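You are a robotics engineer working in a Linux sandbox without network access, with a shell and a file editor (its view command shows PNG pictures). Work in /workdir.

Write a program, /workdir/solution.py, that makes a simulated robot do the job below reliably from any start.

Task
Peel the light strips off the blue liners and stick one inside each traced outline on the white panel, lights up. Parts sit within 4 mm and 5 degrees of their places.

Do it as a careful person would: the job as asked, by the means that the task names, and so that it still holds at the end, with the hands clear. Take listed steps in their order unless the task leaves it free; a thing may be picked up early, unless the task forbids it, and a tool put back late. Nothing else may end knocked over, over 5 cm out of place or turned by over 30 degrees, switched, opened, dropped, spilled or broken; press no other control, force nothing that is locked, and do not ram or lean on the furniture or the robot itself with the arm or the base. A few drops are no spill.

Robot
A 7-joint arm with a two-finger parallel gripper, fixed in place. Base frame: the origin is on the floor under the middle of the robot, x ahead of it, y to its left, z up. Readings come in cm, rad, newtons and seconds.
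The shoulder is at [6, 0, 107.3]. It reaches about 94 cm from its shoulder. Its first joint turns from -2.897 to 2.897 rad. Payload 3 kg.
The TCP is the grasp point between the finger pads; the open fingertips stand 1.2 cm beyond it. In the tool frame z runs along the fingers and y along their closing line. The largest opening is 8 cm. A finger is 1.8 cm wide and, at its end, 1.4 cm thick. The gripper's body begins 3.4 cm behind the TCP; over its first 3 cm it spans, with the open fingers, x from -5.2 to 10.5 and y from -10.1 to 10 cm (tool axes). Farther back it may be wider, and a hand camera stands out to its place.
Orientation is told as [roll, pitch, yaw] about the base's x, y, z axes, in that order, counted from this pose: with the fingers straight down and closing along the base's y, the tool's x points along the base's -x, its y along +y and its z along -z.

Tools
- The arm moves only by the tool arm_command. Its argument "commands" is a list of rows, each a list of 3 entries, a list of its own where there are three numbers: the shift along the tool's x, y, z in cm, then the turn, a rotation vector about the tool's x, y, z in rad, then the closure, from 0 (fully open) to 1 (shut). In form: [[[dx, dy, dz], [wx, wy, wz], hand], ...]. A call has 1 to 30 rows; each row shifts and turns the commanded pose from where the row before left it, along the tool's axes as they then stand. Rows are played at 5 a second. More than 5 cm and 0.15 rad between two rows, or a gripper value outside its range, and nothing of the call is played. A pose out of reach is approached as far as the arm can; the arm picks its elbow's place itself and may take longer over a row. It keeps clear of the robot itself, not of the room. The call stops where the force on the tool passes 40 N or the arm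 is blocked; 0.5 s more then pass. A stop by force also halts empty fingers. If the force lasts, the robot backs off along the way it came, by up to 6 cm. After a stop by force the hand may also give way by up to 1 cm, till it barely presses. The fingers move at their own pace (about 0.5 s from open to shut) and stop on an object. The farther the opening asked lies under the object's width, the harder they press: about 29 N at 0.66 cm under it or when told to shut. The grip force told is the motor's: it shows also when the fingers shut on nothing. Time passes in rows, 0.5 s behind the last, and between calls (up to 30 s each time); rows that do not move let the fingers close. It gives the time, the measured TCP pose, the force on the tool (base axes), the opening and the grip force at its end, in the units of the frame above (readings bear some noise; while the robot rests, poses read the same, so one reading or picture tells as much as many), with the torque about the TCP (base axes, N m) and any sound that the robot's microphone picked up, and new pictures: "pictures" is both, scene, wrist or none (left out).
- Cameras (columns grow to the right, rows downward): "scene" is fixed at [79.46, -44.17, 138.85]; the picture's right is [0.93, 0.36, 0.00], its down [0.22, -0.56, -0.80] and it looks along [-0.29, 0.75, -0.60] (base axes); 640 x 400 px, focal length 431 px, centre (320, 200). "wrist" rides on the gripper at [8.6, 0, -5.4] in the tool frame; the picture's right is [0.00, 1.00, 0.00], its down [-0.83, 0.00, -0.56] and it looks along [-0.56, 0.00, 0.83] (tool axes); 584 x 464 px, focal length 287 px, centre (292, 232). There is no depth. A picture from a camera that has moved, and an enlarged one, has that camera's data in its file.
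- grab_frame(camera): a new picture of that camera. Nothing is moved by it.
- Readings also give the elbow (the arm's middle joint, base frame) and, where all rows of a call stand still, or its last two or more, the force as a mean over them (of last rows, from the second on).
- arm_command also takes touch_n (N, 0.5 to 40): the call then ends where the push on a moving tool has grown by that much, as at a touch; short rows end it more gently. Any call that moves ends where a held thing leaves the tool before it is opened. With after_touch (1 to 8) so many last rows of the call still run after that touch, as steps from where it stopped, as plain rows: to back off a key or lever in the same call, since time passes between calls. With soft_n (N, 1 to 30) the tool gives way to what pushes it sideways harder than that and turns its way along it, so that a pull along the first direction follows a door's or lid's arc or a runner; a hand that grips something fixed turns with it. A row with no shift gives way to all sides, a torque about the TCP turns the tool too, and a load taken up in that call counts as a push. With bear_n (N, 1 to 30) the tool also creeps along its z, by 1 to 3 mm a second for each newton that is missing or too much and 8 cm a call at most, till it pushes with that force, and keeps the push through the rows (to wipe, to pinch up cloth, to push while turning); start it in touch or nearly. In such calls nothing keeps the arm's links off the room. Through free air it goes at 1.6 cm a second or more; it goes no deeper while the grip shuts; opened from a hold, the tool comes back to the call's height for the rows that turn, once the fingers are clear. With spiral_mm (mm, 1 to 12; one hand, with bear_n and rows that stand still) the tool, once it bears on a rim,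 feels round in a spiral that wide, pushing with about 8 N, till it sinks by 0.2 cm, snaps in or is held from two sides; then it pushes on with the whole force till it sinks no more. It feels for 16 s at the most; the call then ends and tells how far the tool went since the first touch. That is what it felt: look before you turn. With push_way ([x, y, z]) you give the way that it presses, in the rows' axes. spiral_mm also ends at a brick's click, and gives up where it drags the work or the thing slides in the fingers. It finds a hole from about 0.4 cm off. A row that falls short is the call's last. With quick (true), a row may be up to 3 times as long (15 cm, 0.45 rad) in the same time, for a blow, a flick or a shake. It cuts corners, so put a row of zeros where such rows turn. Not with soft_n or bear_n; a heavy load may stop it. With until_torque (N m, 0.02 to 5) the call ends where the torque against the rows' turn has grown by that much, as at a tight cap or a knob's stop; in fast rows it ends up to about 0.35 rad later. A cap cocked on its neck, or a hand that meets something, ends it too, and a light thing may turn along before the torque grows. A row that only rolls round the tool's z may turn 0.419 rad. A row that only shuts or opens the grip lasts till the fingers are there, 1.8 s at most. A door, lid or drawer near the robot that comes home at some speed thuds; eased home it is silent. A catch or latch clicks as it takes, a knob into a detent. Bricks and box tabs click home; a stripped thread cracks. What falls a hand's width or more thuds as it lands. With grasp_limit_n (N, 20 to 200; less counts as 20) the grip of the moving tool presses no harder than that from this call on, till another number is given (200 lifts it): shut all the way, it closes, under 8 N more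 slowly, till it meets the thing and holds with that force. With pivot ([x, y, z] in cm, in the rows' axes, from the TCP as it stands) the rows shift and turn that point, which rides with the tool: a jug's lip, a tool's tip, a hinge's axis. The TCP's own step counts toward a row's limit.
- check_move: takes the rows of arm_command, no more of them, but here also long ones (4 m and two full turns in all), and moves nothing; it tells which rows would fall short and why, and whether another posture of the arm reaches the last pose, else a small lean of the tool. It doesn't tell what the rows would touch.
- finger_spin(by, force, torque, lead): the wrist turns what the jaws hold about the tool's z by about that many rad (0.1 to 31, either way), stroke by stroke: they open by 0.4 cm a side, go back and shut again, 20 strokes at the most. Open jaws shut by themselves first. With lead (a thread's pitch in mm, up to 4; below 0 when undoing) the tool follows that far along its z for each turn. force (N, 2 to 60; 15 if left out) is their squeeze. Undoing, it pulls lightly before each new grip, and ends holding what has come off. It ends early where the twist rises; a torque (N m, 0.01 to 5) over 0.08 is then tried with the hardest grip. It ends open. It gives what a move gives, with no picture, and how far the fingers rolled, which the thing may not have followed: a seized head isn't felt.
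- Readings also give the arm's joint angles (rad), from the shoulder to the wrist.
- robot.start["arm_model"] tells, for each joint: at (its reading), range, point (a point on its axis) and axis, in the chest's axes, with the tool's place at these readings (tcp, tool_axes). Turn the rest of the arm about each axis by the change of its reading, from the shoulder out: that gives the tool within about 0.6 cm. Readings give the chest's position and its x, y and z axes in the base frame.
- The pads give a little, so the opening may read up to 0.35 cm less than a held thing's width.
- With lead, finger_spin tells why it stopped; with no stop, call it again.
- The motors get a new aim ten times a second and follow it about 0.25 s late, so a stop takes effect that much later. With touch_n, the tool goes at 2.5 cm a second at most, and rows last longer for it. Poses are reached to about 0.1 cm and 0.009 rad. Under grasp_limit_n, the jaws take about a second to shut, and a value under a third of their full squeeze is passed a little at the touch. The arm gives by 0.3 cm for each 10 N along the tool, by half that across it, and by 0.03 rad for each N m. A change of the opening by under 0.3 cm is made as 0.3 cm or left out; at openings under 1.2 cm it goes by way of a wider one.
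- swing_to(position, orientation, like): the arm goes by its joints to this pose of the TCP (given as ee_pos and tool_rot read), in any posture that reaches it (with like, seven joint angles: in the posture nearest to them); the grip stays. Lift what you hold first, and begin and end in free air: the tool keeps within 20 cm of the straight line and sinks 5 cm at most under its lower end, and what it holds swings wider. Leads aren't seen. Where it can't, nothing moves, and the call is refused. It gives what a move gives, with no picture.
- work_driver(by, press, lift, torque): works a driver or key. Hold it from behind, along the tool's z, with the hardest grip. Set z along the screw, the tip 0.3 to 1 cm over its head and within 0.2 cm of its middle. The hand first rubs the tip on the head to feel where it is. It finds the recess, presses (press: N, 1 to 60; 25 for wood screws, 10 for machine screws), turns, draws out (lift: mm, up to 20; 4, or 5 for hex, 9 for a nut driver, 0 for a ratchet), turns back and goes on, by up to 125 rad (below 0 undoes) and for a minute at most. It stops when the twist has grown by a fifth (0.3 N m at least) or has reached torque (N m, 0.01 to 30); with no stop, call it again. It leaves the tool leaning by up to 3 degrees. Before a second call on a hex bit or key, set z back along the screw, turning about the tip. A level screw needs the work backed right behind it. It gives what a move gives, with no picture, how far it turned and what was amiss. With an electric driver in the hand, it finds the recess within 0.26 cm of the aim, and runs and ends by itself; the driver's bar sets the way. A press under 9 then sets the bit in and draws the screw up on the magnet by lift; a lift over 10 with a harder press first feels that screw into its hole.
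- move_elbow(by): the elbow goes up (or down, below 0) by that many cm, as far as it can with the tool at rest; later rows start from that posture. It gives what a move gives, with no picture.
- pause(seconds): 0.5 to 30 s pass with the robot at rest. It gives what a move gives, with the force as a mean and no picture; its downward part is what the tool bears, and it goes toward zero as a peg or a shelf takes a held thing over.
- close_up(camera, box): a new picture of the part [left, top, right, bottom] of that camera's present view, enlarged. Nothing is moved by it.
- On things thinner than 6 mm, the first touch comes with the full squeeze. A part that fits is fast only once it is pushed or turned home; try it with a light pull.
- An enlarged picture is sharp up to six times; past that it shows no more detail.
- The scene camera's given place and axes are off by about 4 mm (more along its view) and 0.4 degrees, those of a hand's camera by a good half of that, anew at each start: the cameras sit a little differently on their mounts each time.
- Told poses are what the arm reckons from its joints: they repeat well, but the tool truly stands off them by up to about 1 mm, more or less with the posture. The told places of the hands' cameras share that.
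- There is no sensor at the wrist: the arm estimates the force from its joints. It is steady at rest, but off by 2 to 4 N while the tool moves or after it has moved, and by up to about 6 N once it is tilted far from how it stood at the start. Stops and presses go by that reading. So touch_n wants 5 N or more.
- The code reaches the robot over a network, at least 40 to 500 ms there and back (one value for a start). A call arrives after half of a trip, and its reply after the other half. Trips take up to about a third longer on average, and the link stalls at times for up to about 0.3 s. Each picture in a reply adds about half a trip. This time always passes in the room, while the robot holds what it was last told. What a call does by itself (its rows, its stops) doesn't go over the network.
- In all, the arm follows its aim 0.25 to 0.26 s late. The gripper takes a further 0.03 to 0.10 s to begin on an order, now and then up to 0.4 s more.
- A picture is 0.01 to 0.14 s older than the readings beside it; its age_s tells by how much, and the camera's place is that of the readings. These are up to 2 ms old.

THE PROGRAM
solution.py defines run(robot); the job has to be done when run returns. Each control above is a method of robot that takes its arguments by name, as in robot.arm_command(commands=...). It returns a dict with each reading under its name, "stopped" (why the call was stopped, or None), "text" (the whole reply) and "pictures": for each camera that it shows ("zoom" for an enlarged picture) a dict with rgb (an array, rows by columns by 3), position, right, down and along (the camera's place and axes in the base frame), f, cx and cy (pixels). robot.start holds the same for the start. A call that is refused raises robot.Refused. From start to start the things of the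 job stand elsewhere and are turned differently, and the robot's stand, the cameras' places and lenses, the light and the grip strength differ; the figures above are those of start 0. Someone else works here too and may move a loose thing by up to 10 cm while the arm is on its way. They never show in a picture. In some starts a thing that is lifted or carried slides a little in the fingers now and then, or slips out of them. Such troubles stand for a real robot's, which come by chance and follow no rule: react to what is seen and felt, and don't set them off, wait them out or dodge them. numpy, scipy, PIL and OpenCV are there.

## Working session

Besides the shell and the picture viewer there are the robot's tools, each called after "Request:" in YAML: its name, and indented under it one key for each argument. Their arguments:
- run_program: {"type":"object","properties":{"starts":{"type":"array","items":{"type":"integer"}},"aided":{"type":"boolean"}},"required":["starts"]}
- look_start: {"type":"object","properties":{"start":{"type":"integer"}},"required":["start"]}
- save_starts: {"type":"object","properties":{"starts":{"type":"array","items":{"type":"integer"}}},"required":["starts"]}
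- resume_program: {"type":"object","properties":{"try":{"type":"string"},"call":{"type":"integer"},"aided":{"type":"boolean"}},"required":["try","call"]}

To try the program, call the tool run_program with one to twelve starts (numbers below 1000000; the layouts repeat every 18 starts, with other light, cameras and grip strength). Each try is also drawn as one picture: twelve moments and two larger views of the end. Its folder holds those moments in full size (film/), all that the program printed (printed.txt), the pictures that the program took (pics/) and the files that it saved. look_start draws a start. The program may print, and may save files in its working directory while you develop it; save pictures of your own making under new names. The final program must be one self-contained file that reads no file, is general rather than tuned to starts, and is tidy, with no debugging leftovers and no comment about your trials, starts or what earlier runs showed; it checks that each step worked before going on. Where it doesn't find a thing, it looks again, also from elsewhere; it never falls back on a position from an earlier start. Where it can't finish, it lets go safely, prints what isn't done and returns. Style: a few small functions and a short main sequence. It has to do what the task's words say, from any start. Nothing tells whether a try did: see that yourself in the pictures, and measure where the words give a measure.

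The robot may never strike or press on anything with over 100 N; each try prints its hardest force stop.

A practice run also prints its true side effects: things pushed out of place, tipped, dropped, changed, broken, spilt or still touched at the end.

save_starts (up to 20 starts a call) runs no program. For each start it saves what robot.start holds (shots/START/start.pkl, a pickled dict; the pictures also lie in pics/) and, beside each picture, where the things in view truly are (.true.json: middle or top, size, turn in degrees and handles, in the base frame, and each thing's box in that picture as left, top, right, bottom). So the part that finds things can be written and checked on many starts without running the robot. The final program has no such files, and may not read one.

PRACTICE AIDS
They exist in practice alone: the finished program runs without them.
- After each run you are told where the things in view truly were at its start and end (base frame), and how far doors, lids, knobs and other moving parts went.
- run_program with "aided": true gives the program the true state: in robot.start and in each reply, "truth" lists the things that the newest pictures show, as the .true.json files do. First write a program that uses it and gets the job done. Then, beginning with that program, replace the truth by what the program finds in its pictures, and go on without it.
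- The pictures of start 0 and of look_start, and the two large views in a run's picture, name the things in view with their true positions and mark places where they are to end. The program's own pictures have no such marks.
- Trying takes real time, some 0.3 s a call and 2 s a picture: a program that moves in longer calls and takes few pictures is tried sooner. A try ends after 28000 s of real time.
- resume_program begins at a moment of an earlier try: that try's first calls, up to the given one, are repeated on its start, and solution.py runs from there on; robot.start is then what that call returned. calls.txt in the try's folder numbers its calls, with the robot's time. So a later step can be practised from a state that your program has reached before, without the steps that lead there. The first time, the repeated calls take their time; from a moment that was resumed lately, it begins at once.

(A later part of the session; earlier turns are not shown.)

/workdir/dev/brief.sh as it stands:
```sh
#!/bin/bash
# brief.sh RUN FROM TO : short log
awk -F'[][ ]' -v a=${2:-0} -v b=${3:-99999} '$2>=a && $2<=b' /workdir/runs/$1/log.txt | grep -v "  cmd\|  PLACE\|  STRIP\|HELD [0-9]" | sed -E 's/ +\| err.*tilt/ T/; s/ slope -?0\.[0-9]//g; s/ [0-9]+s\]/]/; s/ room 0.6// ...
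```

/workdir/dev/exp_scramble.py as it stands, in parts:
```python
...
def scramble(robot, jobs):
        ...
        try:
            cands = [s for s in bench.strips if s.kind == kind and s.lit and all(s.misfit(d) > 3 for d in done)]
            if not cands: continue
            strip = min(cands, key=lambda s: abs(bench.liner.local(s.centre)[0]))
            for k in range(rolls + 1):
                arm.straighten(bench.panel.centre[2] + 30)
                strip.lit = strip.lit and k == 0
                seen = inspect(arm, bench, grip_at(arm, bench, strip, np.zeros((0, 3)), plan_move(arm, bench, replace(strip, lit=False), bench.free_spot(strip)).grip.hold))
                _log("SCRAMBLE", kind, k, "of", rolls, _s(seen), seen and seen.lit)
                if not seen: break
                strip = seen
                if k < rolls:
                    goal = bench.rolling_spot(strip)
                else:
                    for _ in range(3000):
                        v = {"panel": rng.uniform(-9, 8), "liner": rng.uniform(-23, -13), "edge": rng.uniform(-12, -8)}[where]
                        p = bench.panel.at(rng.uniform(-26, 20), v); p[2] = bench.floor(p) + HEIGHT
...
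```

View /workdir/dev/view.png

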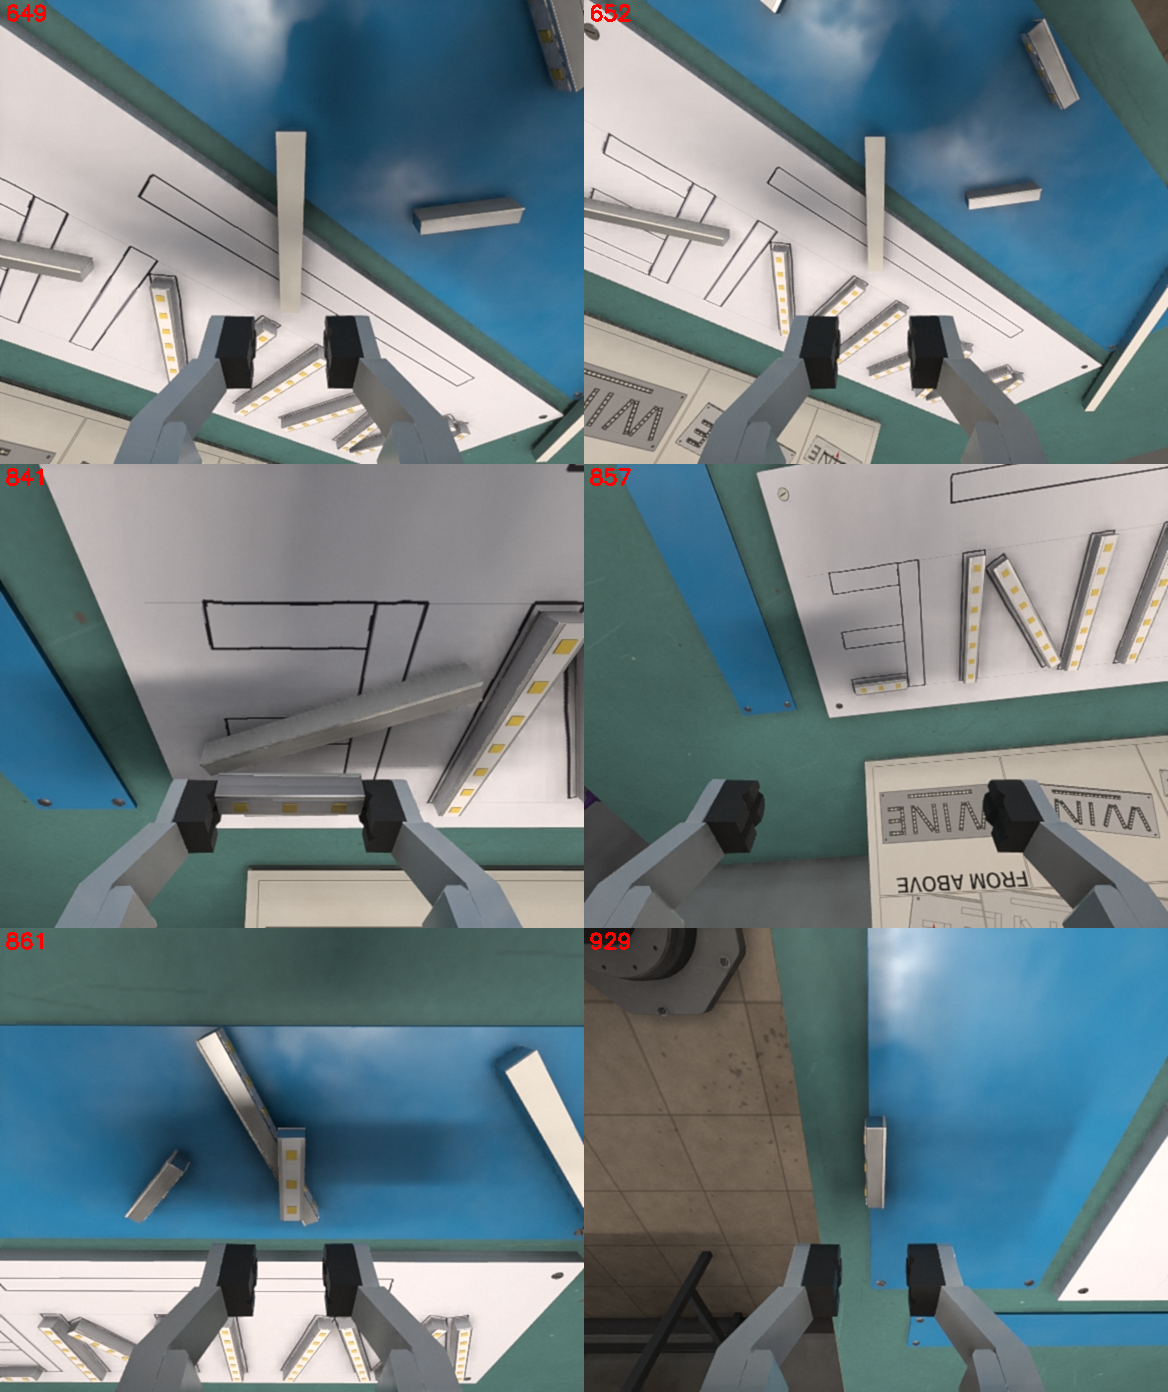

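```bash
cd /workdir && dev/brief.sh 019_start1 | grep "SCRAMBLE" | grep -v opening | cut -c1-100 | awk '{printf "%s | ", $0} END {print ""}' | sed 's/SCRAMBLE //g'; grep SCRAMBLED runs/019_start1/log.txt | sed 's/ slope [-0-9.]*//g'; dev/brief.sh 019_start1 | sed -n '/SCRAMBLED/,$p' | grep -v "^[^ ]* UNLIT\|ROLLED" | sed 's/INSPECT/I/; s/TAKE [^c]*cost/TAKE c/; s/misfit/m/; s/goal //' | cut -c1-85 | head -90; grep -n "40 N\|passed" runs/019_start1/log.txt | cut -c1-250
```

```text
[38] 7 0 of 3 7[34.0 29.1 75.2] 44.9 True | [55] 7 1 of 3 7[18.1 36.0 75.2] -45.0 False | [72] 7 2 of 3 7[18.4 36.0 75.2] -45.0 False | [89] 7 3 of 3 7[18.2 36.2 75.2] 134.9 False | [105] 7 0 of 2 7[39.9 23.2 75.2] 45.0 True | [123] 7 1 of 2 7[34.0 20.3 75.2] 135.6 False | [140] 7 2 of 2 7[33.6 20.8 75.2] -45.1 False | [156] 7 0 of 1 7[31.0 32.1 75.2] 44.9 True | [173] 7 1 of 1 7[33.9 20.3 75.2] 134.2 False | [189] 3 0 of 2 3[36.9 26.2 75.2] 45.0 True | [206] 3 1 of 2 3[16.0 38.3 75.2] 135.6 False | [223] 3 2 of 2 3[16.4 38.0 75.2] -45.0 False | [239] 3 0 of 3 3[25.1 38.0 75.2] 44.9 True | [256] 3 1 of 3 3[16.1 38.2 75.2] -45.1 False | [273] 3 2 of 3 3[16.4 38.1 75.2] -45.2 False | [290] 3 3 of 3 3[16.0 37.8 75.2] 134.6 True | [306] 17 0 of 1 17[68.0 12.8 75.2] 44.9 True | [323] 17 1 of 1 17[32.8 21.4 75.2] 135.1 False | [336] SCRAMBLED ['7[36.9 57.1 75.9] -125.5', '7[47.8 33.0 75.9] -128.1', '7[38.6 34.2 75.9] -169.6', | 
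[336 472s] SCRAMBLED ['7[36.94 57.15 75.98] yaw -125.5', '7[47.85 33.03 75.98] yaw -128.1', '7[38.64 34.29 75.98] yaw -169.6', '3[29.16 49.4  75.98] yaw -74.5', '3[29.04 29.18 75.26] yaw -146.0', '17[38.94 25.67 75.98] yaw -101.0']
[336] SCRAMBLED ['7[36.9 57.1 75.9] -125.5', '7[47.8 33.0 75.9] -128.1', '7[38.6 34.2
[336] SEARCH for [17, 7, 7, 7, 3, 3]
[359] SEARCH ended [] ['7[38.1 34.5 74.9] -169.0', '17[64.0 45.6 74.9] -39.2', '7[48.
[363] I 7[36.9 57.0 75.9] 54.3 UNLIT m 3.1 map 13 
[363] TAKE c 0.5 side ASIDE 7[20.7 42.5 75.2] 135.0
[379] I 7[28.1 35.1 75.2] 45.0 lit m 20.7 map 13 
[379] TAKE c 0.1 side PLACE 7[34.4 57.7 75.9] 61.0
[398] I 7[34.5 57.6 75.9] 60.8 lit m 0.1 map 13 
[401] I 7[10.0 46.7 74.9] 79.4 lit m 28.0 map 13 
[401] TAKE c 0.3 side PLACE 7[37.7 54.5 75.9] 29.1
[421] I 7[37.7 54.3 75.9] 28.9 lit m 0.1 map 13 
[424] I 7[45.9 17.2 75.2] 44.9 lit m 20.6 map 13 
[424] TAKE c 0.2 side PLACE 7[40.9 51.2 75.9] 60.9
[443] I 7[40.9 51.3 75.9] 60.6 lit m 0.1 map 13 
[446] I 7[47.1 6.0 75.1] -31.9 slope 1.7 lit m 33.7 map 12 
[446] TAKE c 0.4 side PLACE 7[44.2 48. 75.9] 29.2
[461] SEARCH for [3]
[469] SEARCH ended [] ['7[38.1 34.5 74.9] -169.0', '17[64.0 45.6 74.9] -39.2', '7[48.
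[473] I 7[44.3 48.0 75.9] 29.3 lit m 0.0 map 13 
[477] I 7[69.7 5.9 74.9] 41.9 lit m 25.2 map 13 
[477] TAKE c 0.2 side PLACE 7[48.8 43.3 75.9] 44.7
[497] I 7[48.7 43.3 75.9] 44.7 lit m 0.1 map 13 
[500] I 7[48. 33.0 75.9] -128.0 UNLIT m 8.2 map 12 
[500] TAKE c 0.6 side ASIDE 7[50.4 12.8 75.2] 135.0
[511] SEARCH for [3]
[516] SEARCH ended [] ['7[38.1 34.5 74.9] -169.0', '17[64.0 45.6 74.9] -39.2', '3[42.
[520] I 7[21.3 52.8 75.1] 103.2 slope -1.7 lit m 17.5 map 13 
[520] TAKE c 1.4 side offset 2.5 PLACE 7[52.3 39.8 75.9] 44.8
[530] STRAY 1
[541] I 7[52.2 39.8 75.9] 44.7 lit m 0.1 map 13 
[544] I 7[20.7 42.7 75.2] 134.9 UNLIT m 25.6 map 13 
[544] TAKE c 1.0 side ASIDE 7[42.9 9.7 75.2] -45.0
[561] I 7[43.8 10.7 75.2] 135.0 UNLIT m 32.1 map 13 
[561] TAKE c 0.6 side ASIDE 7[42.9 9.7 75.2] 135.0
[578] I 7[43.3 10.4 75.4] -45.1 slope -2.3 lit m 32.6 map 13 
[578] TAKE c 0.7 side PLACE 7[55.6 36.6 75.9] 76.9
[594] PRINT the strip lies on its side; looking again
[598] I 7[20.5 42.7 75.2] -44.4 UNLIT m 25.6 map 13 
[598] TAKE c 1.0 side ASIDE 7[42.9 9.7 75.2] 135.0
[615] I 7[43.8 10.6 75.2] -45.0 lit m 32.1 map 13 
[615] TAKE c 0.7 side PLACE 7[55.6 36.6 75.9] 76.9
[634] I 7[55.6 36.6 75.9] 76.5 lit m 0.0 map 13 
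[637] I 7[50.1 12.3 75.2] -45.0 UNLIT m 27.8 map 13 
[637] TAKE c 1.0 side room 0.5 offset 0.5 ASIDE 7[42.9 9.7 75.2] -45.0
[655] I 7[43.6 10.8 75.2] 134.9 UNLIT m 32.1 map 13 
[655] TAKE c 0.6 side ASIDE 7[42.9 9.7 75.2] 135.0
[672] I 7[43.9 10.6 75.2] 135.0 UNLIT m 32.1 map 14 
[672] TAKE c 2.5 side offset 4.5 ASIDE 7[17.4 35.2 75.2] 135.0
[682] PRINT a finger came down on something; looking again
[687] I 7[39.2 35.6 75.9] 14.6 UNLIT m 13.0 map 13 
[687] TAKE c 1.6 side offset -1.5 ASIDE 7[17.4 35.2 75.2] 135.0
[700] SEARCH for [7]
[705] SEARCH ended [] ['17[64.0 45.6 74.9] -39.2', '3[42.4 31.0 74.9] -44.8', '3[39.3
[709] I 7[43.9 10.6 75.2] 135.1 UNLIT m 32.1 map 15 
[709] TAKE c 2.2 side offset -4.5 ASIDE 7[33.7 18.9 75.2] 135.0
[726] I 7[34.5 19.7 75.2] -44.8 lit m 31.9 map 14 
[726] TAKE c 0.8 side PLACE 7[55.6 36.6 75.9] -103.1
[750] PRINT the strip came down on something; looking again
[750] SEARCH for [7]
[756] SEARCH ended [] ['17[64.0 45.6 74.9] -39.2', '3[42.4 31.0 74.9] -44.8', '3[39.3
[763] I None None m None map 15 expected 3[54.5 42.3 75.2] 45.5 slope -2.9
[766] I 7[55.6 36.6 75.9] 76.5 lit m 0.0 map 15 
[769] I 7[52.2 39.8 75.9] 44.7 lit m 0.1 map 15 
[772] I 7[20.7 42.5 75.2] 134.8 lit m 25.8 map 15 
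[772] TAKE c 0.8 side offset 0.5 PLACE 7[58.8 33.3 75.9] 44.8
[791] I 7[58.8 33.3 75.9] 44.5 lit m 0.0 map 15 
[795] I 3[51.2 16.2 75.2] 52.3 lit m 17.3 map 15 
[795] TAKE c 1.2 ends room 0.4 PLACE 3[68.3 30.7 75.9] 135.0
[815] I 3[68.3 30.8 75.9] 135.3 lit m 0.0 map 15 
[821] I None None m None map 11 expected 3[21.1 33.1 74.4 ] 134.8 slope -2.7
[821] SEARCH for [7, 7]
[825] SEARCH ended [] ['17[64.0 45.6 74.9] -39.2', '3[42.4 31.0 74.9] -44.8', '3[39.3
[829] I 7[37.7 54.3 75.9] 28.9 lit m 0.1 map 14 
[832] I 7[34.5 57.7 75.9] 60.9 lit m 0.0 map 14 
[835] I 7[44.3 48.0 75.9] 29.2 lit m 0.1 map 14 
[838] I 7[40.9 51.3 75.9] 60.6 lit m 0.1 map 14 
[841] I 7[19.0 35.1 75.2] 134.9 lit m 32.1 map 14 
[841] TAKE c 0.5 side PLACE 7[48.8 43.3 75.9] 44.7
[849] STRAY 1
[869] PRINT the strip came down on something; looking again
[869] SEARCH for [7]
[872] SEARCH ended [] ['17[64.0 45.6 74.9] -39.2', '3[42.4 31.0 74.9] -44.8', '3[39.3
[879] I None None m None map 15 expected 3[40.5 56.2 75.2] 30.2 slope -2.9
[882] I 7[37.7 54.3 75.9] 28.9 lit m 0.1 map 15 
[885] I 7[44.3 47.9 75.9] 29.3 lit m 0.1 map 15 
[888] I 7[48.7 43.2 76.0] 44.8 lit m 0.1 map 15 
[891] I 7[52.2 39.8 75.9] 44.7 lit m 0.1 map 15 
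[897] I None None m None map 14 expected 3[39.3 38.7 75.9] -77.5
[897] SEARCH for [3]
[901] SEARCH ended [] ['17[64.0 45.6 74.9] -39.2', '3[42.4 31.0 74.9] -44.8', '7[44.2
720:[675 935s]   cmd 7 [40.69, 13.84, 76.77] [0.002, -0.002, 2.355] F [0.9, 0.2, -1.5] op 2.3 q [0.428, 0.298, -0.026, 2.759, 0.093, 0.087, -2.044] stops so far: 1, the hardest at 40 N|stopped in row 3: the force on the tool passed its limit at 40 N 
721:[676 936s]   cmd 6 [40.7, 13.85, 76.76] [0.002, -0.002, 2.355] F [1.3, 0.4, -1.4] op 2.3 q [0.426, 0.3, -0.024, 2.759, 0.091, 0.086, -2.044] stops so far: 1, the hardest at 40 N|stopped in row 3: the force on the tool changed by as much as was as
722:[677 937s]   cmd 1 [40.62, 13.68, 77.01] [0.002, 0.0, 2.355] F [1.0, 0.8, -2.2] op 2.3 q [0.428, 0.288, -0.03, 2.765, 0.089, 0.091, -2.044] stops so far: 1, the hardest at 40 N
723:[678 939s]   cmd 7 [40.65, 13.7, 76.74] [0.002, -0.002, 2.355] F [1.8, 0.3, -0.2] op 2.3 q [0.422, 0.298, -0.024, 2.761, 0.089, 0.084, -2.044] stops so far: 1, the hardest at 40 N|stopped in row 4: the force on the tool changed by as much as was 
724:[679 940s]   cmd 5 [40.65, 13.71, 76.74] [0.002, -0.002, 2.355] F [1.8, 0.7, -0.6] op 2.3 q [0.422, 0.298, -0.024, 2.761, 0.087, 0.084, -2.042] stops so far: 1, the hardest at 40 N|stopped in row 3: the force on the tool changed by as much as was
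725:[680 941s]   cmd 1 [40.79, 13.99, 77.06] [-0.003, 0.003, 2.354] F [2.0, -0.1, -0.8] op 2.3 q [0.435, 0.29, -0.031, 2.761, 0.082, 0.087, -2.032] stops so far: 1, the hardest at 40 N
726:[681 942s]   cmd 7 [40.75, 13.88, 76.75] [-0.003, 0.003, 2.354] F [1.8, 0.0, -0.8] op 2.3 q [0.429, 0.302, -0.028, 2.761, 0.082, 0.075, -2.033] stops so far: 1, the hardest at 40 N|stopped in row 4: the force on the tool changed by as much as was
727:[682 944s]   cmd 5 [40.76, 13.95, 76.73] [-0.005, 0.003, 2.354] F [1.1, -0.5, -1.0] op 2.3 q [0.428, 0.302, -0.026, 2.759, 0.08, 0.075, -2.032] stops so far: 1, the hardest at 40 N|stopped in row 3: the force on the tool changed by as much as was
729:[683 944s]   cmd 2 [40.76, 13.96, 79.73] [-0.003, 0.003, 2.354] F [1.7, -0.1, -2.7] op 2.3 q [0.456, 0.185, -0.059, 2.786, 0.049, 0.166, -2.005] stops so far: 1, the hardest at 40 N
730:[684 946s]   cmd 5 [50.03, 17.67, 84.97] [-0.002, 0.003, 2.354] F [0.0, 0.5, -1.7] op 2.3 q [0.443, 0.202, -0.058, 2.489, 0.021, 0.449, -1.986] stops so far: 1, the hardest at 40 N
731:[685 951s]   cmd 20 [38.18, 34.56, 81.45] [0.0, -0.003, 0.195] F [0.9, 1.1, -2.2] op 2.3 q [1.126, 0.309, -0.269, 2.48, 0.22, 0.368, 0.468] stops so far: 1, the hardest at 40 N
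735:[688 953s]   cmd 1 [37.73, 35.3, 78.42] [-0.007, 0.003, 0.253] F [1.3, 0.9, -0.7] op 2.3 q [1.094, 0.4, -0.213, 2.447, 0.255, 0.319, 0.403] stops so far: 1, the hardest at 40 N
736:[689 954s]   cmd 1 [37.81, 35.33, 77.81] [0.004, 0.004, 0.253] F [-0.6, 0.0, -0.3] op 2.3 q [1.072, 0.417, -0.188, 2.443, 0.276, 0.298, 0.38] stops so far: 1, the hardest at 40 N
737:[690 956s]   cmd 7 [37.85, 35.31, 76.49] [0.004, 0.002, 0.253] F [-1.7, -1.2, 0.1] op 2.3 q [1.052, 0.456, -0.168, 2.433, 0.293, 0.271, 0.367] stops so far: 1, the hardest at 40 N
738:[691 957s]   cmd 1 [37.76, 35.26, 76.5] [0.004, 0.002, 0.253] F [-2.0, -1.6, -0.3] op 0.9 q [1.054, 0.454, -0.168, 2.435, 0.293, 0.269, 0.367] stops so far: 1, the hardest at 40 N
739:[692 958s]   cmd 2 [37.75, 35.26, 78.97] [0.002, 0.004, 0.255] F [-0.7, -0.4, -2.3] op 0.9 q [1.084, 0.382, -0.206, 2.456, 0.255, 0.321, 0.396] stops so far: 1, the hardest at 40 N
740:[693 962s]   cmd 19 [18.59, 34.21, 78.95] [-0.005, 0.0, 2.353] F [1.7, 0.9, -1.4] op 0.9 q [0.969, 0.208, 0.178, 2.803, -0.291, 0.134, -0.922] stops so far: 1, the hardest at 40 N
741:[694 963s]   cmd 1 [18.61, 34.06, 77.33] [-0.004, 0.002, 2.351] F [2.4, -0.4, -1.7] op 0.9 q [1.026, 0.271, 0.105, 2.786, -0.353, 0.089, -0.873] stops so far: 1, the hardest at 40 N
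742:[695 966s]   cmd 8 [18.5, 34.18, 76.12] [-0.002, 0.002, 2.351] F [0.8, 0.4, -0.6] op 0.9 q [1.073, 0.319, 0.058, 2.77, -0.379, 0.056, -0.846] stops so far: 1, the hardest at 40 N|stopped in row 8: the force on the tool changed by as much as was a
743:[696 967s]   cmd 2 [18.59, 34.13, 76.09] [-0.002, 0.007, 2.349] F [0.0, -0.7, -1.5] op 0.9 q [1.08, 0.319, 0.049, 2.768, -0.382, 0.059, -0.841] stops so far: 1, the hardest at 40 N|stopped in row 2: the force on the tool changed by as much as was
744:[697 968s]   cmd 1 [18.58, 34.15, 76.09] [-0.002, 0.005, 2.349] F [0.3, -0.5, -1.3] op 2.62 q [1.079, 0.319, 0.051, 2.768, -0.38, 0.058, -0.843] stops so far: 1, the hardest at 40 N
745:[698 970s]   cmd 10 [19.45, 35.08, 75.91] [0.003, 0.007, 2.353] F [-1.7, -2.4, -0.6] op 2.62 q [1.042, 0.34, 0.077, 2.73, -0.372, 0.084, -0.866] stops so far: 1, the hardest at 40 N|stopped in row 9: the force on the tool changed by as much as wa
746:[699 972s]   cmd 4 [19.48, 35.11, 75.96] [0.008, 0.007, 2.353] F [-1.6, -2.4, -0.5] op 2.62 q [1.03, 0.339, 0.089, 2.726, -0.368, 0.094, -0.873] stops so far: 1, the hardest at 40 N|stopped in row 4: the force on the tool changed by as much as wa
747:[700 975s]   cmd 13 [20.45, 36.06, 76.52] [0.005, 0.0, 2.353] F [-0.1, -0.3, 2.2] op 2.62 q [0.977, 0.333, 0.131, 2.7, -0.347, 0.122, -0.906] stops so far: 1, the hardest at 40 N
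750:[701 976s]   cmd 5 [20.38, 35.98, 86.94] [0.003, 0.0, 2.354] F [0.9, 0.8, -1.9] op 2.62 q [0.799, -0.054, 0.403, 2.766, 0.054, 0.428, -1.201] stops so far: 1, the hardest at 40 N
751:[702 978s]   cmd 1 [20.4, 36.0, 86.94] [0.003, 0.0, 2.353] F [1.0, 0.9, -2.0] op 7.97 q [0.799, -0.052, 0.403, 2.766, 0.052, 0.428, -1.201] stops so far: 1, the hardest at 40 N
752:[703 981s]   cmd 16 [26.96, 34.02, 93.19] [-0.005, 0.297, 0.906] F [-0.6, -0.6, -2.5] op 7.97 q [0.637, -0.066, 0.374, 2.492, 0.058, 1.007, 0.061] stops so far: 1, the hardest at 40 N
756:[706 986s]   cmd 1 [26.96, 34.0, 93.18] [-0.003, 0.297, 0.906] F [-0.4, -0.1, -2.3] op 2.37 q [0.635, -0.066, 0.374, 2.494, 0.058, 1.007, 0.059] stops so far: 1, the hardest at 40 N
757:[707 990s]   cmd 18 [43.96, 10.72, 81.88] [-0.002, 0.0, -0.782] F [0.4, 2.5, 0.3] op 2.37 q [0.218, 0.14, 0.051, 2.733, -0.028, 0.271, 1.079] stops so far: 1, the hardest at 40 N
761:[710 992s]   cmd 2 [47.12, 7.4, 77.94] [-0.002, 0.002, -0.787] F [0.0, 1.9, -0.6] op 2.37 q [0.148, 0.316, 0.023, 2.635, -0.033, 0.194, 0.988] stops so far: 1, the hardest at 40 N
762:[711 993s]   cmd 1 [47.14, 7.41, 77.01] [0.0, 0.0, -0.787] F [1.4, 0.4, -2.2] op 2.37 q [0.155, 0.347, 0.016, 2.628, -0.035, 0.168, 0.993] stops so far: 1, the hardest at 40 N
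763:[712 995s]   cmd 7 [47.14, 7.5, 75.78] [0.0, 0.0, -0.787] F [0.7, 0.6, -1.0] op 2.37 q [0.161, 0.389, 0.012, 2.616, -0.037, 0.136, 0.995] stops so far: 1, the hardest at 40 N
764:[713 996s]   cmd 1 [47.13, 7.5, 75.78] [0.0, 0.0, -0.787] F [0.6, 0.6, -0.9] op 0.9 q [0.159, 0.389, 0.012, 2.616, -0.037, 0.136, 0.995] stops so far: 1, the hardest at 40 N
765:[714 997s]   cmd 2 [47.11, 7.48, 78.97] [0.0, 0.0, -0.787] F [-0.7, -1.2, -2.1] op 0.9 q [0.155, 0.279, 0.019, 2.644, -0.028, 0.218, 0.99] stops so far: 1, the hardest at 40 N
766:[715 999s]   cmd 4 [36.88, 15.79, 79.02] [0.0, -0.002, -0.789] F [0.4, 0.3, -1.6] op 0.9 q [0.435, 0.173, 0.024, 2.862, -0.049, 0.106, 1.297] stops so far: 1, the hardest at 40 N
767:[716 1000s]   cmd 1 [36.88, 15.78, 77.25] [0.0, 0.0, -0.787] F [0.4, 0.7, -1.0] op 0.9 q [0.449, 0.248, 0.009, 2.845, -0.059, 0.049, 1.304] stops so far: 1, the hardest at 40 N
768:[717 1002s]   cmd 7 [36.9, 15.8, 75.86] [0.0, 0.0, -0.787] F [0.6, -0.1, -0.9] op 0.9 q [0.459, 0.307, 0.0, 2.827, -0.059, 0.007, 1.306] stops so far: 1, the hardest at 40 N
769:[718 1002s]   cmd 1 [36.9, 15.8, 75.87] [0.0, 0.0, -0.787] F [0.5, -0.1, -0.6] op 2.62 q [0.459, 0.307, 0.0, 2.827, -0.059, 0.007, 1.306] stops so far: 1, the hardest at 40 N
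770:[719 1005s]   cmd 10 [37.76, 16.74, 75.87] [-0.002, 0.0, -0.787] F [-1.3, 0.0, -0.4] op 2.62 q [0.471, 0.319, 0.002, 2.793, -0.052, 0.031, 1.312] stops so far: 1, the hardest at 40 N|stopped in row 9: the force on the tool changed by as much as w
771:[720 1006s]   cmd 4 [37.78, 16.75, 75.9] [-0.002, 0.0, -0.787] F [-2.6, 0.4, -0.4] op 2.62 q [0.471, 0.318, 0.003, 2.793, -0.051, 0.033, 1.311] stops so far: 1, the hardest at 40 N|stopped in row 3: the force on the tool changed by as much as was
772:[721 1009s]   cmd 13 [38.7, 17.58, 76.52] [-0.005, 0.0, -0.788] F [-2.1, -3.3, 3.7] op 2.66 q [0.476, 0.305, 0.007, 2.763, -0.045, 0.079, 1.316] stops so far: 1, the hardest at 40 N
774:[722 1010s]   cmd 2 [38.68, 17.65, 79.86] [0.0, 0.0, -0.787] F [0.8, -0.7, -0.7] op 2.62 q [0.463, 0.176, 0.024, 2.794, -0.03, 0.171, 1.306] stops so far: 1, the hardest at 40 N
775:[723 1012s]   cmd 1 [38.71, 17.64, 79.87] [0.0, 0.0, -0.787] F [0.8, -0.6, -0.5] op 2.3 q [0.463, 0.176, 0.024, 2.793, -0.03, 0.173, 1.304] stops so far: 1, the hardest at 40 N
776:[724 1013s]   cmd 2 [34.55, 19.82, 81.74] [0.0, -0.002, -0.789] F [0.5, -0.1, -0.5] op 2.3 q [0.541, 0.059, 0.059, 2.88, -0.03, 0.202, 1.417] stops so far: 1, the hardest at 40 N
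779:[727 1020s]   cmd 29 [34.58, 19.89, 77.98] [-0.005, 0.002, 2.365] F [1.6, -0.1, -0.4] op 2.3 q [0.07, 0.257, 0.354, 2.801, -0.752, 0.129, -1.204] stops so far: 1, the hardest at 40 N
< truncated lines 138-515 >
...47] [0.003, 0.005, 0.777] F [0.0, 1.8, -0.3] op 1.12 q [0.867, 0.681, -0.072, 1.951, 0.099, 0.517, -0.051] stops so far: 1, the hardest at 40 N
1302:[1387 1840s]   cmd 1 [48.71, 43.41, 76.46] [0.003, 0.005, 0.777] F [-0.1, 1.6, -0.9] op 2.02 q [0.867, 0.681, -0.072, 1.951, 0.099, 0.517, -0.051] stops so far: 1, the hardest at 40 N
1303:[1388 1841s]   cmd 2 [48.7, 43.35, 79.95] [0.003, 0.005, 0.777] F [-0.1, 0.7, -0.1] op 2.02 q [0.871, 0.6, -0.077, 1.977, 0.087, 0.571, -0.044] stops so far: 1, the hardest at 40 N
1304:[1389 1842s]   cmd 1 [48.71, 43.37, 79.97] [0.003, 0.005, 0.777] F [0.1, 0.8, 0.5] op 2.4 q [0.871, 0.602, -0.077, 1.977, 0.087, 0.571, -0.044] stops so far: 1, the hardest at 40 N
1305:[1390 1843s]   cmd 1 [48.81, 43.44, 82.47] [-0.002, -0.002, 0.787] F [-0.1, 0.5, -0.6] op 2.4 q [0.874, 0.548, -0.082, 1.99, 0.073, 0.606, -0.042] stops so far: 1, the hardest at 40 N
1307:[1393 1847s]   cmd 6 [43.27, 22.31, 81.8] [-0.002, -0.005, 1.411] F [0.6, 1.3, -1.1] op 2.4 q [0.527, 0.215, 0.012, 2.611, 0.0, 0.309, -0.873] stops so far: 1, the hardest at 40 N
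1308:[1396 1850s]   cmd 2 [43.04, 20.48, 87.79] [0.002, 0.003, 1.416] F [0.2, 0.0, -2.4] op 2.4 q [0.501, 0.01, 0.005, 2.653, -0.005, 0.482, -0.906] stops so far: 1, the hardest at 40 N
1311:[1399 1853s]   cmd 1 [43.08, 20.5, 87.77] [0.002, 0.005, 1.416] F [0.0, 0.3, -3.0] op 8.0 q [0.501, 0.012, 0.005, 2.651, -0.007, 0.483, -0.904] stops so far: 1, the hardest at 40 N
1312:[1400 1855s]   cmd 10 [41.92, 19.09, 93.24] [0.001, 0.299, 0.625] F [-0.9, 2.6, -2.7] op 8.0 q [0.48, -0.042, 0.021, 2.47, -0.04, 1.011, -0.096] stops so far: 1, the hardest at 40 N
1314:[1403 1858s]   cmd 1 [41.94, 19.07, 93.26] [0.002, 0.297, 0.625] F [-0.6, 2.2, -2.5] op 2.43 q [0.48, -0.042, 0.021, 2.47, -0.04, 1.009, -0.098] stops so far: 1, the hardest at 40 N
1315:[1404 1860s]   cmd 7 [58.79, 33.34, 82.44] [0.0, 0.002, 0.78] F [0.1, 0.7, -2.0] op 2.43 q [0.543, 0.581, 0.021, 1.925, -0.019, 0.637, -0.204] stops so far: 1, the hardest at 40 N
1317:[1407 1864s]   cmd 10 [29.13, 49.49, 82.48] [0.0, 0.007, 1.837] F [0.1, 0.6, -1.3] op 2.43 q [0.799, 0.436, 0.316, 2.22, -0.274, 0.525, -0.508] stops so far: 1, the hardest at 40 N
1318:[1410 1866s]   cmd 2 [29.74, 47.51, 88.5] [0.0, -0.003, 1.842] F [-1.1, 2.4, -1.2] op 2.43 q [0.71, 0.262, 0.387, 2.29, -0.166, 0.611, -0.62] stops so far: 1, the hardest at 40 N
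1321:[1413 1869s]   cmd 1 [29.72, 47.56, 88.48] [0.0, -0.003, 1.843] F [-1.2, 2.5, -1.3] op 8.0 q [0.712, 0.264, 0.387, 2.288, -0.168, 0.613, -0.618] stops so far: 1, the hardest at 40 N
1322:[1414 1872s]   cmd 12 [35.62, 42.42, 93.36] [-0.004, 0.302, 0.873] F [-0.4, 0.3, -1.4] op 8.0 q [0.707, 0.257, 0.257, 2.073, -0.045, 1.122, 0.119] stops so far: 1, the hardest at 40 N
1325:[1417 1875s]   cmd 1 [35.61, 42.42, 93.34] [-0.003, 0.302, 0.874] F [-0.4, 0.3, -1.5] op 2.4 q [0.707, 0.257, 0.257, 2.073, -0.045, 1.122, 0.117] stops so far: 1, the hardest at 40 N
1326:[1418 1878s]   cmd 12 [29.09, 49.57, 82.45] [-0.004, -0.002, 1.84] F [-0.5, 1.3, 0.3] op 2.4 q [0.796, 0.436, 0.318, 2.225, -0.276, 0.511, -0.511] stops so far: 1, the hardest at 40 N
1327:[1421 1881s]   cmd 2 [29.69, 47.61, 88.48] [0.004, -0.001, 1.845] F [0.5, 2.1, -1.9] op 2.4 q [0.71, 0.265, 0.391, 2.286, -0.166, 0.616, -0.62] stops so far: 1, the hardest at 40 N
1330:[1424 1884s]   cmd 1 [29.7, 47.59, 88.5] [0.004, 0.0, 1.845] F [0.8, 1.9, -1.7] op 8.0 q [0.712, 0.265, 0.389, 2.285, -0.168, 0.62, -0.62] stops so far: 1, the hardest at 40 N
1331:[1425 1887s]   cmd 12 [35.67, 42.43, 93.26] [0.0, 0.298, 0.878] F [-0.1, 1.1, -2.4] op 8.0 q [0.705, 0.258, 0.258, 2.075, -0.044, 1.115, 0.113] stops so far: 1, the hardest at 40 N
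1332:[1428 1890s]   cmd 4 [44.21, 50.82, 93.18] [0.0, 0.302, 0.859] F [-0.4, -1.1, -2.9] op 8.0 q [0.738, 0.6, 0.229, 1.541, -0.105, 1.314, 0.131] stops so far: 1, the hardest at 40 N
1335:[1431 1892s]   cmd 1 [44.18, 50.8, 93.2] [0.0, 0.299, 0.859] F [-0.5, -1.0, -2.8] op 2.43 q [0.738, 0.599, 0.229, 1.546, -0.105, 1.311, 0.131] stops so far: 1, the hardest at 40 N
1336:[1432 1895s]   cmd 12 [29.1, 49.48, 82.6] [0.003, 0.005, 1.84] F [1.3, -0.5, -1.0] op 2.43 q [0.714, 0.449, 0.396, 2.217, -0.333, 0.538, -0.473] stops so far: 1, the hardest at 40 N
1337:[1435 1898s]   cmd 2 [29.78, 47.57, 88.47] [-0.004, -0.003, 1.838] F [0.6, -0.1, -1.5] op 2.43 q [0.625, 0.276, 0.473, 2.286, -0.218, 0.614, -0.576] stops so far: 1, the hardest at 40 N
1340:[1438 1901s]   cmd 1 [29.77, 47.55, 88.42] [-0.004, -0.002, 1.845] F [0.5, 0.6, -0.6] op 8.0 q [0.625, 0.276, 0.473, 2.286, -0.22, 0.616, -0.581] stops so far: 1, the hardest at 40 N
1341:[1439 1904s]   cmd 12 [35.59, 42.41, 93.28] [0.003, 0.302, 0.874] F [0.4, 0.2, -3.7] op 8.0 q [0.621, 0.264, 0.346, 2.075, -0.065, 1.119, 0.131] stops so far: 1, the hardest at 40 N
1342:[1442 1907s]   cmd 4 [44.29, 50.81, 93.29] [-0.002, 0.299, 0.854] F [-1.0, -0.4, -2.4] op 8.0 q [0.679, 0.607, 0.302, 1.541, -0.148, 1.318, 0.161] stops so far: 1, the hardest at 40 N
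1345:[1445 1910s]   cmd 1 [44.18, 50.78, 93.26] [-0.002, 0.297, 0.854] F [-1.7, -0.3, -2.1] op 2.43 q [0.679, 0.606, 0.302, 1.546, -0.148, 1.314, 0.161] stops so far: 1, the hardest at 40 N
1346:[1446 1912s]   cmd 12 [29.14, 49.56, 82.61] [-0.001, 0.002, 1.84] F [-0.1, 0.6, -1.0] op 2.43 q [0.679, 0.456, 0.431, 2.217, -0.372, 0.536, -0.447] stops so far: 1, the hardest at 40 N
1347:[1449 1915s]   cmd 2 [29.69, 47.6, 88.43] [0.0, 0.0, 1.838] F [-0.8, 0.5, -1.5] op 2.43 q [0.579, 0.284, 0.52, 2.283, -0.239, 0.623, -0.56] stops so far: 1, the hardest at 40 N
1350:[1452 1918s]   cmd 1 [29.69, 47.63, 88.41] [0.0, 0.002, 1.838] F [-0.9, 0.6, -1.6] op 8.0 q [0.581, 0.286, 0.518, 2.281, -0.241, 0.625, -0.559] stops so far: 1, the hardest at 40 N
1351:[1453 1921s]   cmd 12 [35.66, 42.36, 93.32] [0.001, 0.297, 0.88] F [-1.5, 1.1, -1.8] op 8.0 q [0.579, 0.265, 0.389, 2.079, -0.08, 1.117, 0.136] stops so far: 1, the hardest at 40 N
1352:[1456 1924s]   cmd 4 [44.24, 50.82, 93.26] [0.007, 0.298, 0.855] F [-0.7, 1.0, -0.9] op 8.0 q [0.646, 0.613, 0.342, 1.545, -0.162, 1.316, 0.169] stops so far: 1, the hardest at 40 N
1355:[1459 1927s]   cmd 1 [44.22, 50.76, 93.19] [0.007, 0.297, 0.855] F [-1.0, 0.8, -1.9] op 2.4 q [0.644, 0.611, 0.342, 1.55, -0.162, 1.312, 0.169] stops so far: 1, the hardest at 40 N
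1356:[1460 1930s]   cmd 12 [29.12, 49.45, 82.55] [0.0, 0.002, 1.843] F [0.5, 1.2, -0.6] op 2.4 q [0.609, 0.471, 0.496, 2.215, -0.429, 0.548, -0.414] stops so far: 1, the hardest at 40 N
1357:[1463 1932s]   cmd 2 [29.77, 47.65, 88.52] [0.0, 0.0, 1.841] F [-0.4, 2.0, -2.3] op 2.4 q [0.501, 0.298, 0.597, 2.278, -0.283, 0.634, -0.534] stops so far: 1, the hardest at 40 N
1360:[1466 1935s]   cmd 1 [29.76, 47.69, 88.49] [0.002, 0.002, 1.841] F [-0.6, 2.5, -2.7] op 7.97 q [0.503, 0.3, 0.597, 2.276, -0.284, 0.635, -0.532] stops so far: 1, the hardest at 40 N
1361:[1467 1938s]   cmd 12 [35.58, 42.3, 93.29] [0.0, 0.295, 0.874] F [-0.6, 0.2, -2.5] op 7.97 q [0.508, 0.269, 0.464, 2.084, -0.101, 1.112, 0.157] stops so far: 1, the hardest at 40 N
1362:[1470 1941s]   cmd 4 [44.13, 50.82, 93.19] [-0.001, 0.302, 0.854] F [-0.2, 0.5, -1.2] op 7.97 q [0.599, 0.627, 0.405, 1.539, -0.206, 1.328, 0.197] stops so far: 1, the hardest at 40 N
1365:[1473 1944s]   cmd 1 [44.12, 50.83, 93.19] [-0.001, 0.302, 0.854] F [0.1, 0.2, -1.6] op 2.37 q [0.599, 0.627, 0.405, 1.539, -0.206, 1.328, 0.197] stops so far: 1, the hardest at 40 N
1366:[1474 1947s]   cmd 12 [29.24, 49.44, 82.54] [0.004, 0.005, 1.839] F [-0.4, -0.9, -0.3] op 2.37 q [0.55, 0.49, 0.553, 2.206, -0.48, 0.569, -0.375] stops so far: 1, the hardest at 40 N
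1367:[1477 1949s]   cmd 2 [29.67, 47.48, 88.42] [-0.005, -0.004, 1.838] F [0.4, 0.1, -1.8] op 2.37 q [0.428, 0.309, 0.667, 2.286, -0.328, 0.628, -0.497] stops so far: 1, the hardest at 40 N
1370:[1480 1952s]   cmd 1 [29.68, 47.51, 88.42] [-0.005, -0.002, 1.838] F [0.5, 0.0, -1.9] op 8.0 q [0.429, 0.311, 0.667, 2.286, -0.33, 0.63, -0.497] stops so far: 1, the hardest at 40 N
1371:[1481 1955s]   cmd 12 [35.66, 42.39, 93.34] [0.004, 0.297, 0.88] F [-1.0, 0.3, -0.6] op 8.0 q [0.44, 0.284, 0.536, 2.075, -0.124, 1.121, 0.169] stops so far: 1, the hardest at 40 N
1374:[1484 1959s]   cmd 4 [44.19, 50.78, 93.2] [-0.002, 0.307, 0.857] F [-1.2, -0.1, -0.6] op 8.0 q [0.557, 0.642, 0.463, 1.532, -0.243, 1.34, 0.213] stops so far: 1, the hardest at 40 N
1376:[1487 1962s]   cmd 1 [44.18, 50.78, 93.21] [-0.003, 0.306, 0.857] F [-1.1, 0.0, -0.5] op 2.43 q [0.555, 0.641, 0.463, 1.536, -0.243, 1.337, 0.215] stops so far: 1, the hardest at 40 N
1377:[1488 1964s]   cmd 7 [56.54, 32.53, 82.5] [0.005, -0.003, 0.663] F [1.2, 1.6, 0.0] op 2.43 q [0.248, 0.555, 0.321, 2.018, -0.286, 0.609, 0.098] stops so far: 1, the hardest at 40 N
1378:[1491 1966s]   cmd 2 [54.98, 31.27, 88.37] [-0.005, -0.004, 0.674] F [0.8, 1.3, -0.9] op 2.43 q [0.204, 0.386, 0.37, 2.105, -0.225, 0.682, 0.049] stops so far: 1, the hardest at 40 N
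1381:[1494 1969s]   cmd 1 [54.98, 31.27, 88.42] [-0.005, -0.002, 0.672] F [-0.3, 1.3, -0.2] op 8.0 q [0.204, 0.386, 0.37, 2.105, -0.223, 0.686, 0.049] stops so far: 1, the hardest at 40 N
1382:[1495 1970s]   cmd 3 [58.76, 36.17, 93.3] [0.0, 0.3, 0.686] F [-0.5, 0.9, -2.1] op 8.0 q [0.323, 0.63, 0.36, 1.517, -0.225, 1.339, 0.051] stops so far: 1, the hardest at 40 N
1385:[1498 1973s]   cmd 1 [58.74, 36.18, 93.27] [0.002, 0.298, 0.687] F [-0.5, 0.3, -1.8] op 2.4 q [0.323, 0.63, 0.36, 1.52, -0.225, 1.335, 0.051] stops so far: 1, the hardest at 40 N
1386:[1499 1975s]   cmd 4 [58.8, 33.36, 82.4] [0.0, 0.004, 0.782] F [-0.6, 1.9, -0.5] op 2.4 q [0.241, 0.616, 0.333, 1.915, -0.312, 0.665, -0.016] stops so far: 1, the hardest at 40 N
1388:[1502 1978s]   cmd 5 [55.71, 36.62, 82.54] [0.0, 0.0, 1.333] F [0.4, 0.1, -0.7] op 2.4 q [0.202, 0.621, 0.443, 1.941, -0.414, 0.668, -0.431] stops so far: 1, the hardest at 40 N
1390:[1505 1984s]   cmd 19 [51.66, 55.62, 81.41] [0.007, -0.002, -0.684] F [-0.2, 1.8, -1.5] op 2.4 q [0.822, 0.852, 0.077, 1.464, -0.082, 0.822, 1.613] stops so far: 1, the hardest at 40 N
1391:[1508 1986s]   cmd 2 [50.32, 56.89, 87.39] [-0.005, 0.004, -0.684] F [-0.1, -0.1, -1.5] op 2.4 q [0.84, 0.761, 0.089, 1.454, -0.07, 0.934, 1.628] stops so far: 1, the hardest at 40 N
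1394:[1511 1989s]   cmd 1 [50.34, 56.9, 87.43] [-0.005, 0.005, -0.684] F [0.2, -0.2, -0.5] op 7.97 q [0.84, 0.761, 0.089, 1.454, -0.07, 0.935, 1.628] stops so far: 1, the hardest at 40 N
1395:[1512 1993s]   cmd 17 [44.14, 50.86, 93.28] [-0.003, 0.3, 0.855] F [-0.2, 0.8, -2.1] op 7.97 q [0.623, 0.621, 0.377, 1.539, -0.192, 1.325, 0.188] stops so far: 1, the hardest at 40 N
1398:[1515 1996s]   cmd 1 [44.13, 50.85, 93.27] [-0.003, 0.3, 0.855] F [-0.1, 0.7, -1.6] op 2.4 q [0.621, 0.62, 0.377, 1.541, -0.192, 1.325, 0.187] stops so far: 1, the hardest at 40 N
1399:[1516 2000s]   cmd 17 [20.77, 42.48, 81.75] [-0.002, 0.0, 2.347] F [1.5, -0.5, -1.7] op 2.4 q [0.518, 0.319, 0.632, 2.536, -0.513, 0.387, -0.742] stops so far: 1, the hardest at 40 N
1402:[1519 2002s]   cmd 1 [20.71, 42.6, 78.01] [-0.002, 0.0, 2.356] F [0.5, 0.2, 0.8] op 2.4 q [0.625, 0.433, 0.496, 2.494, -0.667, 0.328, -0.634] stops so far: 1, the hardest at 40 N
1403:[1520 2003s]   cmd 1 [20.73, 42.6, 76.93] [-0.002, -0.002, 2.346] F [0.2, 1.6, -0.8] op 2.4 q [0.656, 0.461, 0.457, 2.482, -0.702, 0.309, -0.595] stops so far: 1, the hardest at 40 N
1404:[1521 2005s]   cmd 6 [20.61, 42.52, 75.82] [-0.002, 0.0, 2.346] F [1.2, 0.3, -1.0] op 2.4 q [0.691, 0.492, 0.417, 2.47, -0.742, 0.286, -0.564] stops so far: 1, the hardest at 40 N
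1405:[1522 2006s]   cmd 1 [20.61, 42.52, 75.83] [-0.002, 0.0, 2.346] F [1.2, 0.1, -0.9] op 1.12 q [0.691, 0.492, 0.417, 2.47, -0.742, 0.286, -0.564] stops so far: 1, the hardest at 40 N
1406:[1523 2007s]   cmd 2 [20.67, 42.52, 79.02] [-0.002, 0.0, 2.348] F [0.0, 1.2, -1.8] op 1.12 q [0.597, 0.401, 0.532, 2.508, -0.632, 0.342, -0.651] stops so far: 1, the hardest at 40 N
1407:[1524 2011s]   cmd 17 [37.65, 54.5, 78.89] [-0.004, 0.005, 0.503] F [0.6, 0.2, -0.4] op 1.12 q [0.88, 0.681, 0.169, 1.876, -0.188, 0.606, 0.663] stops so far: 1, the hardest at 40 N
1410:[1527 2013s]   cmd 1 [37.68, 54.48, 78.11] [0.004, 0.004, 0.505] F [0.7, 0.5, -0.6] op 1.12 q [0.876, 0.696, 0.169, 1.876, -0.188, 0.588, 0.66] stops so far: 1, the hardest at 40 N
1411:[1528 2014s]   cmd 1 [37.69, 54.5, 78.01] [-0.002, 0.005, 0.512] F [0.4, 1.4, -0.1] op 1.12 q [0.878, 0.7, 0.168, 1.871, -0.192, 0.592, 0.656] stops so far: 1, the hardest at 40 N
1412:[1529 2016s]   cmd 11 [37.73, 54.59, 77.51] [-0.002, 0.005, 0.51] F [1.4, 0.4, -0.1] op 1.12 q [0.88, 0.712, 0.166, 1.864, -0.194, 0.586, 0.658] stops so far: 1, the hardest at 40 N|stopped in row 6: the force on the tool changed by as much as w
1413:[1530 2017s]   cmd 8 [37.73, 54.56, 77.51] [-0.002, 0.005, 0.51] F [1.1, 0.5, 0.9] op 1.12 q [0.88, 0.712, 0.166, 1.866, -0.194, 0.585, 0.658] stops so far: 1, the hardest at 40 N|stopped in row 3: the force on the tool changed by as much as was
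1414:[1531 2018s]   cmd 1 [37.68, 54.5, 78.92] [-0.002, 0.005, 0.51] F [-0.8, 1.1, -0.6] op 1.12 q [0.874, 0.679, 0.173, 1.876, -0.187, 0.607, 0.654] stops so far: 1, the hardest at 40 N
1415:[1532 2022s]   cmd 17 [20.75, 42.63, 79.04] [-0.002, 0.0, 2.353] F [-0.1, -0.5, -2.1] op 1.12 q [0.595, 0.403, 0.534, 2.505, -0.634, 0.346, -0.658] stops so far: 1, the hardest at 40 N
1416:[1533 2023s]   cmd 1 [20.75, 42.51, 77.37] [0.004, 0.007, 2.353] F [0.8, 0.6, -0.5] op 1.12 q [0.642, 0.45, 0.476, 2.484, -0.689, 0.328, -0.611] stops so far: 1, the hardest at 40 N
1417:[1534 2024s]   cmd 1 [20.71, 42.63, 77.26] [-0.002, 0.0, 2.353] F [1.3, -0.2, -0.5] op 1.12 q [0.646, 0.454, 0.471, 2.485, -0.696, 0.314, -0.606] stops so far: 1, the hardest at 40 N
1418:[1535 2026s]   cmd 11 [20.8, 42.67, 75.81] [-0.002, 0.0, 2.351] F [-0.3, -0.6, -0.3] op 1.12 q [0.684, 0.496, 0.422, 2.463, -0.744, 0.293, -0.571] stops so far: 1, the hardest at 40 N|stopped in row 10: the force on the tool changed by as much a
1419:[1536 2028s]   cmd 3 [20.79, 42.67, 75.81] [-0.002, 0.0, 2.351] F [0.1, -0.9, -0.2] op 1.12 q [0.684, 0.496, 0.422, 2.463, -0.744, 0.293, -0.571] stops so far: 1, the hardest at 40 N|stopped in row 3: the force on the tool changed by as much as 
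1420:[1537 2029s]   cmd 1 [20.78, 42.66, 75.81] [-0.002, 0.0, 2.353] F [0.1, -0.8, -0.4] op 2.02 q [0.684, 0.496, 0.422, 2.463, -0.744, 0.291, -0.571] stops so far: 1, the hardest at 40 N
1421:[1538 2030s]   cmd 5 [20.69, 42.53, 86.96] [-0.002, 0.0, 2.351] F [1.8, 0.7, 1.1] op 2.02 q [0.36, 0.148, 0.845, 2.564, -0.237, 0.489, -0.942] stops so far: 1, the hardest at 40 N
1422:[1539 2032s]   cmd 1 [20.68, 42.55, 86.95] [-0.002, 0.0, 2.352] F [1.8, 0.8, 0.2] op 8.0 q [0.36, 0.15, 0.843, 2.564, -0.239, 0.489, -0.942] stops so far: 1, the hardest at 40 N
1423:[1540 2035s]   cmd 16 [40.24, 58.01, 91.29] [-0.002, 0.304, 0.918] F [-0.1, 0.6, -2.7] op 8.0 q [0.744, 0.787, 0.407, 1.323, -0.243, 1.389, 0.244] stops so far: 1, the hardest at 40 N
```

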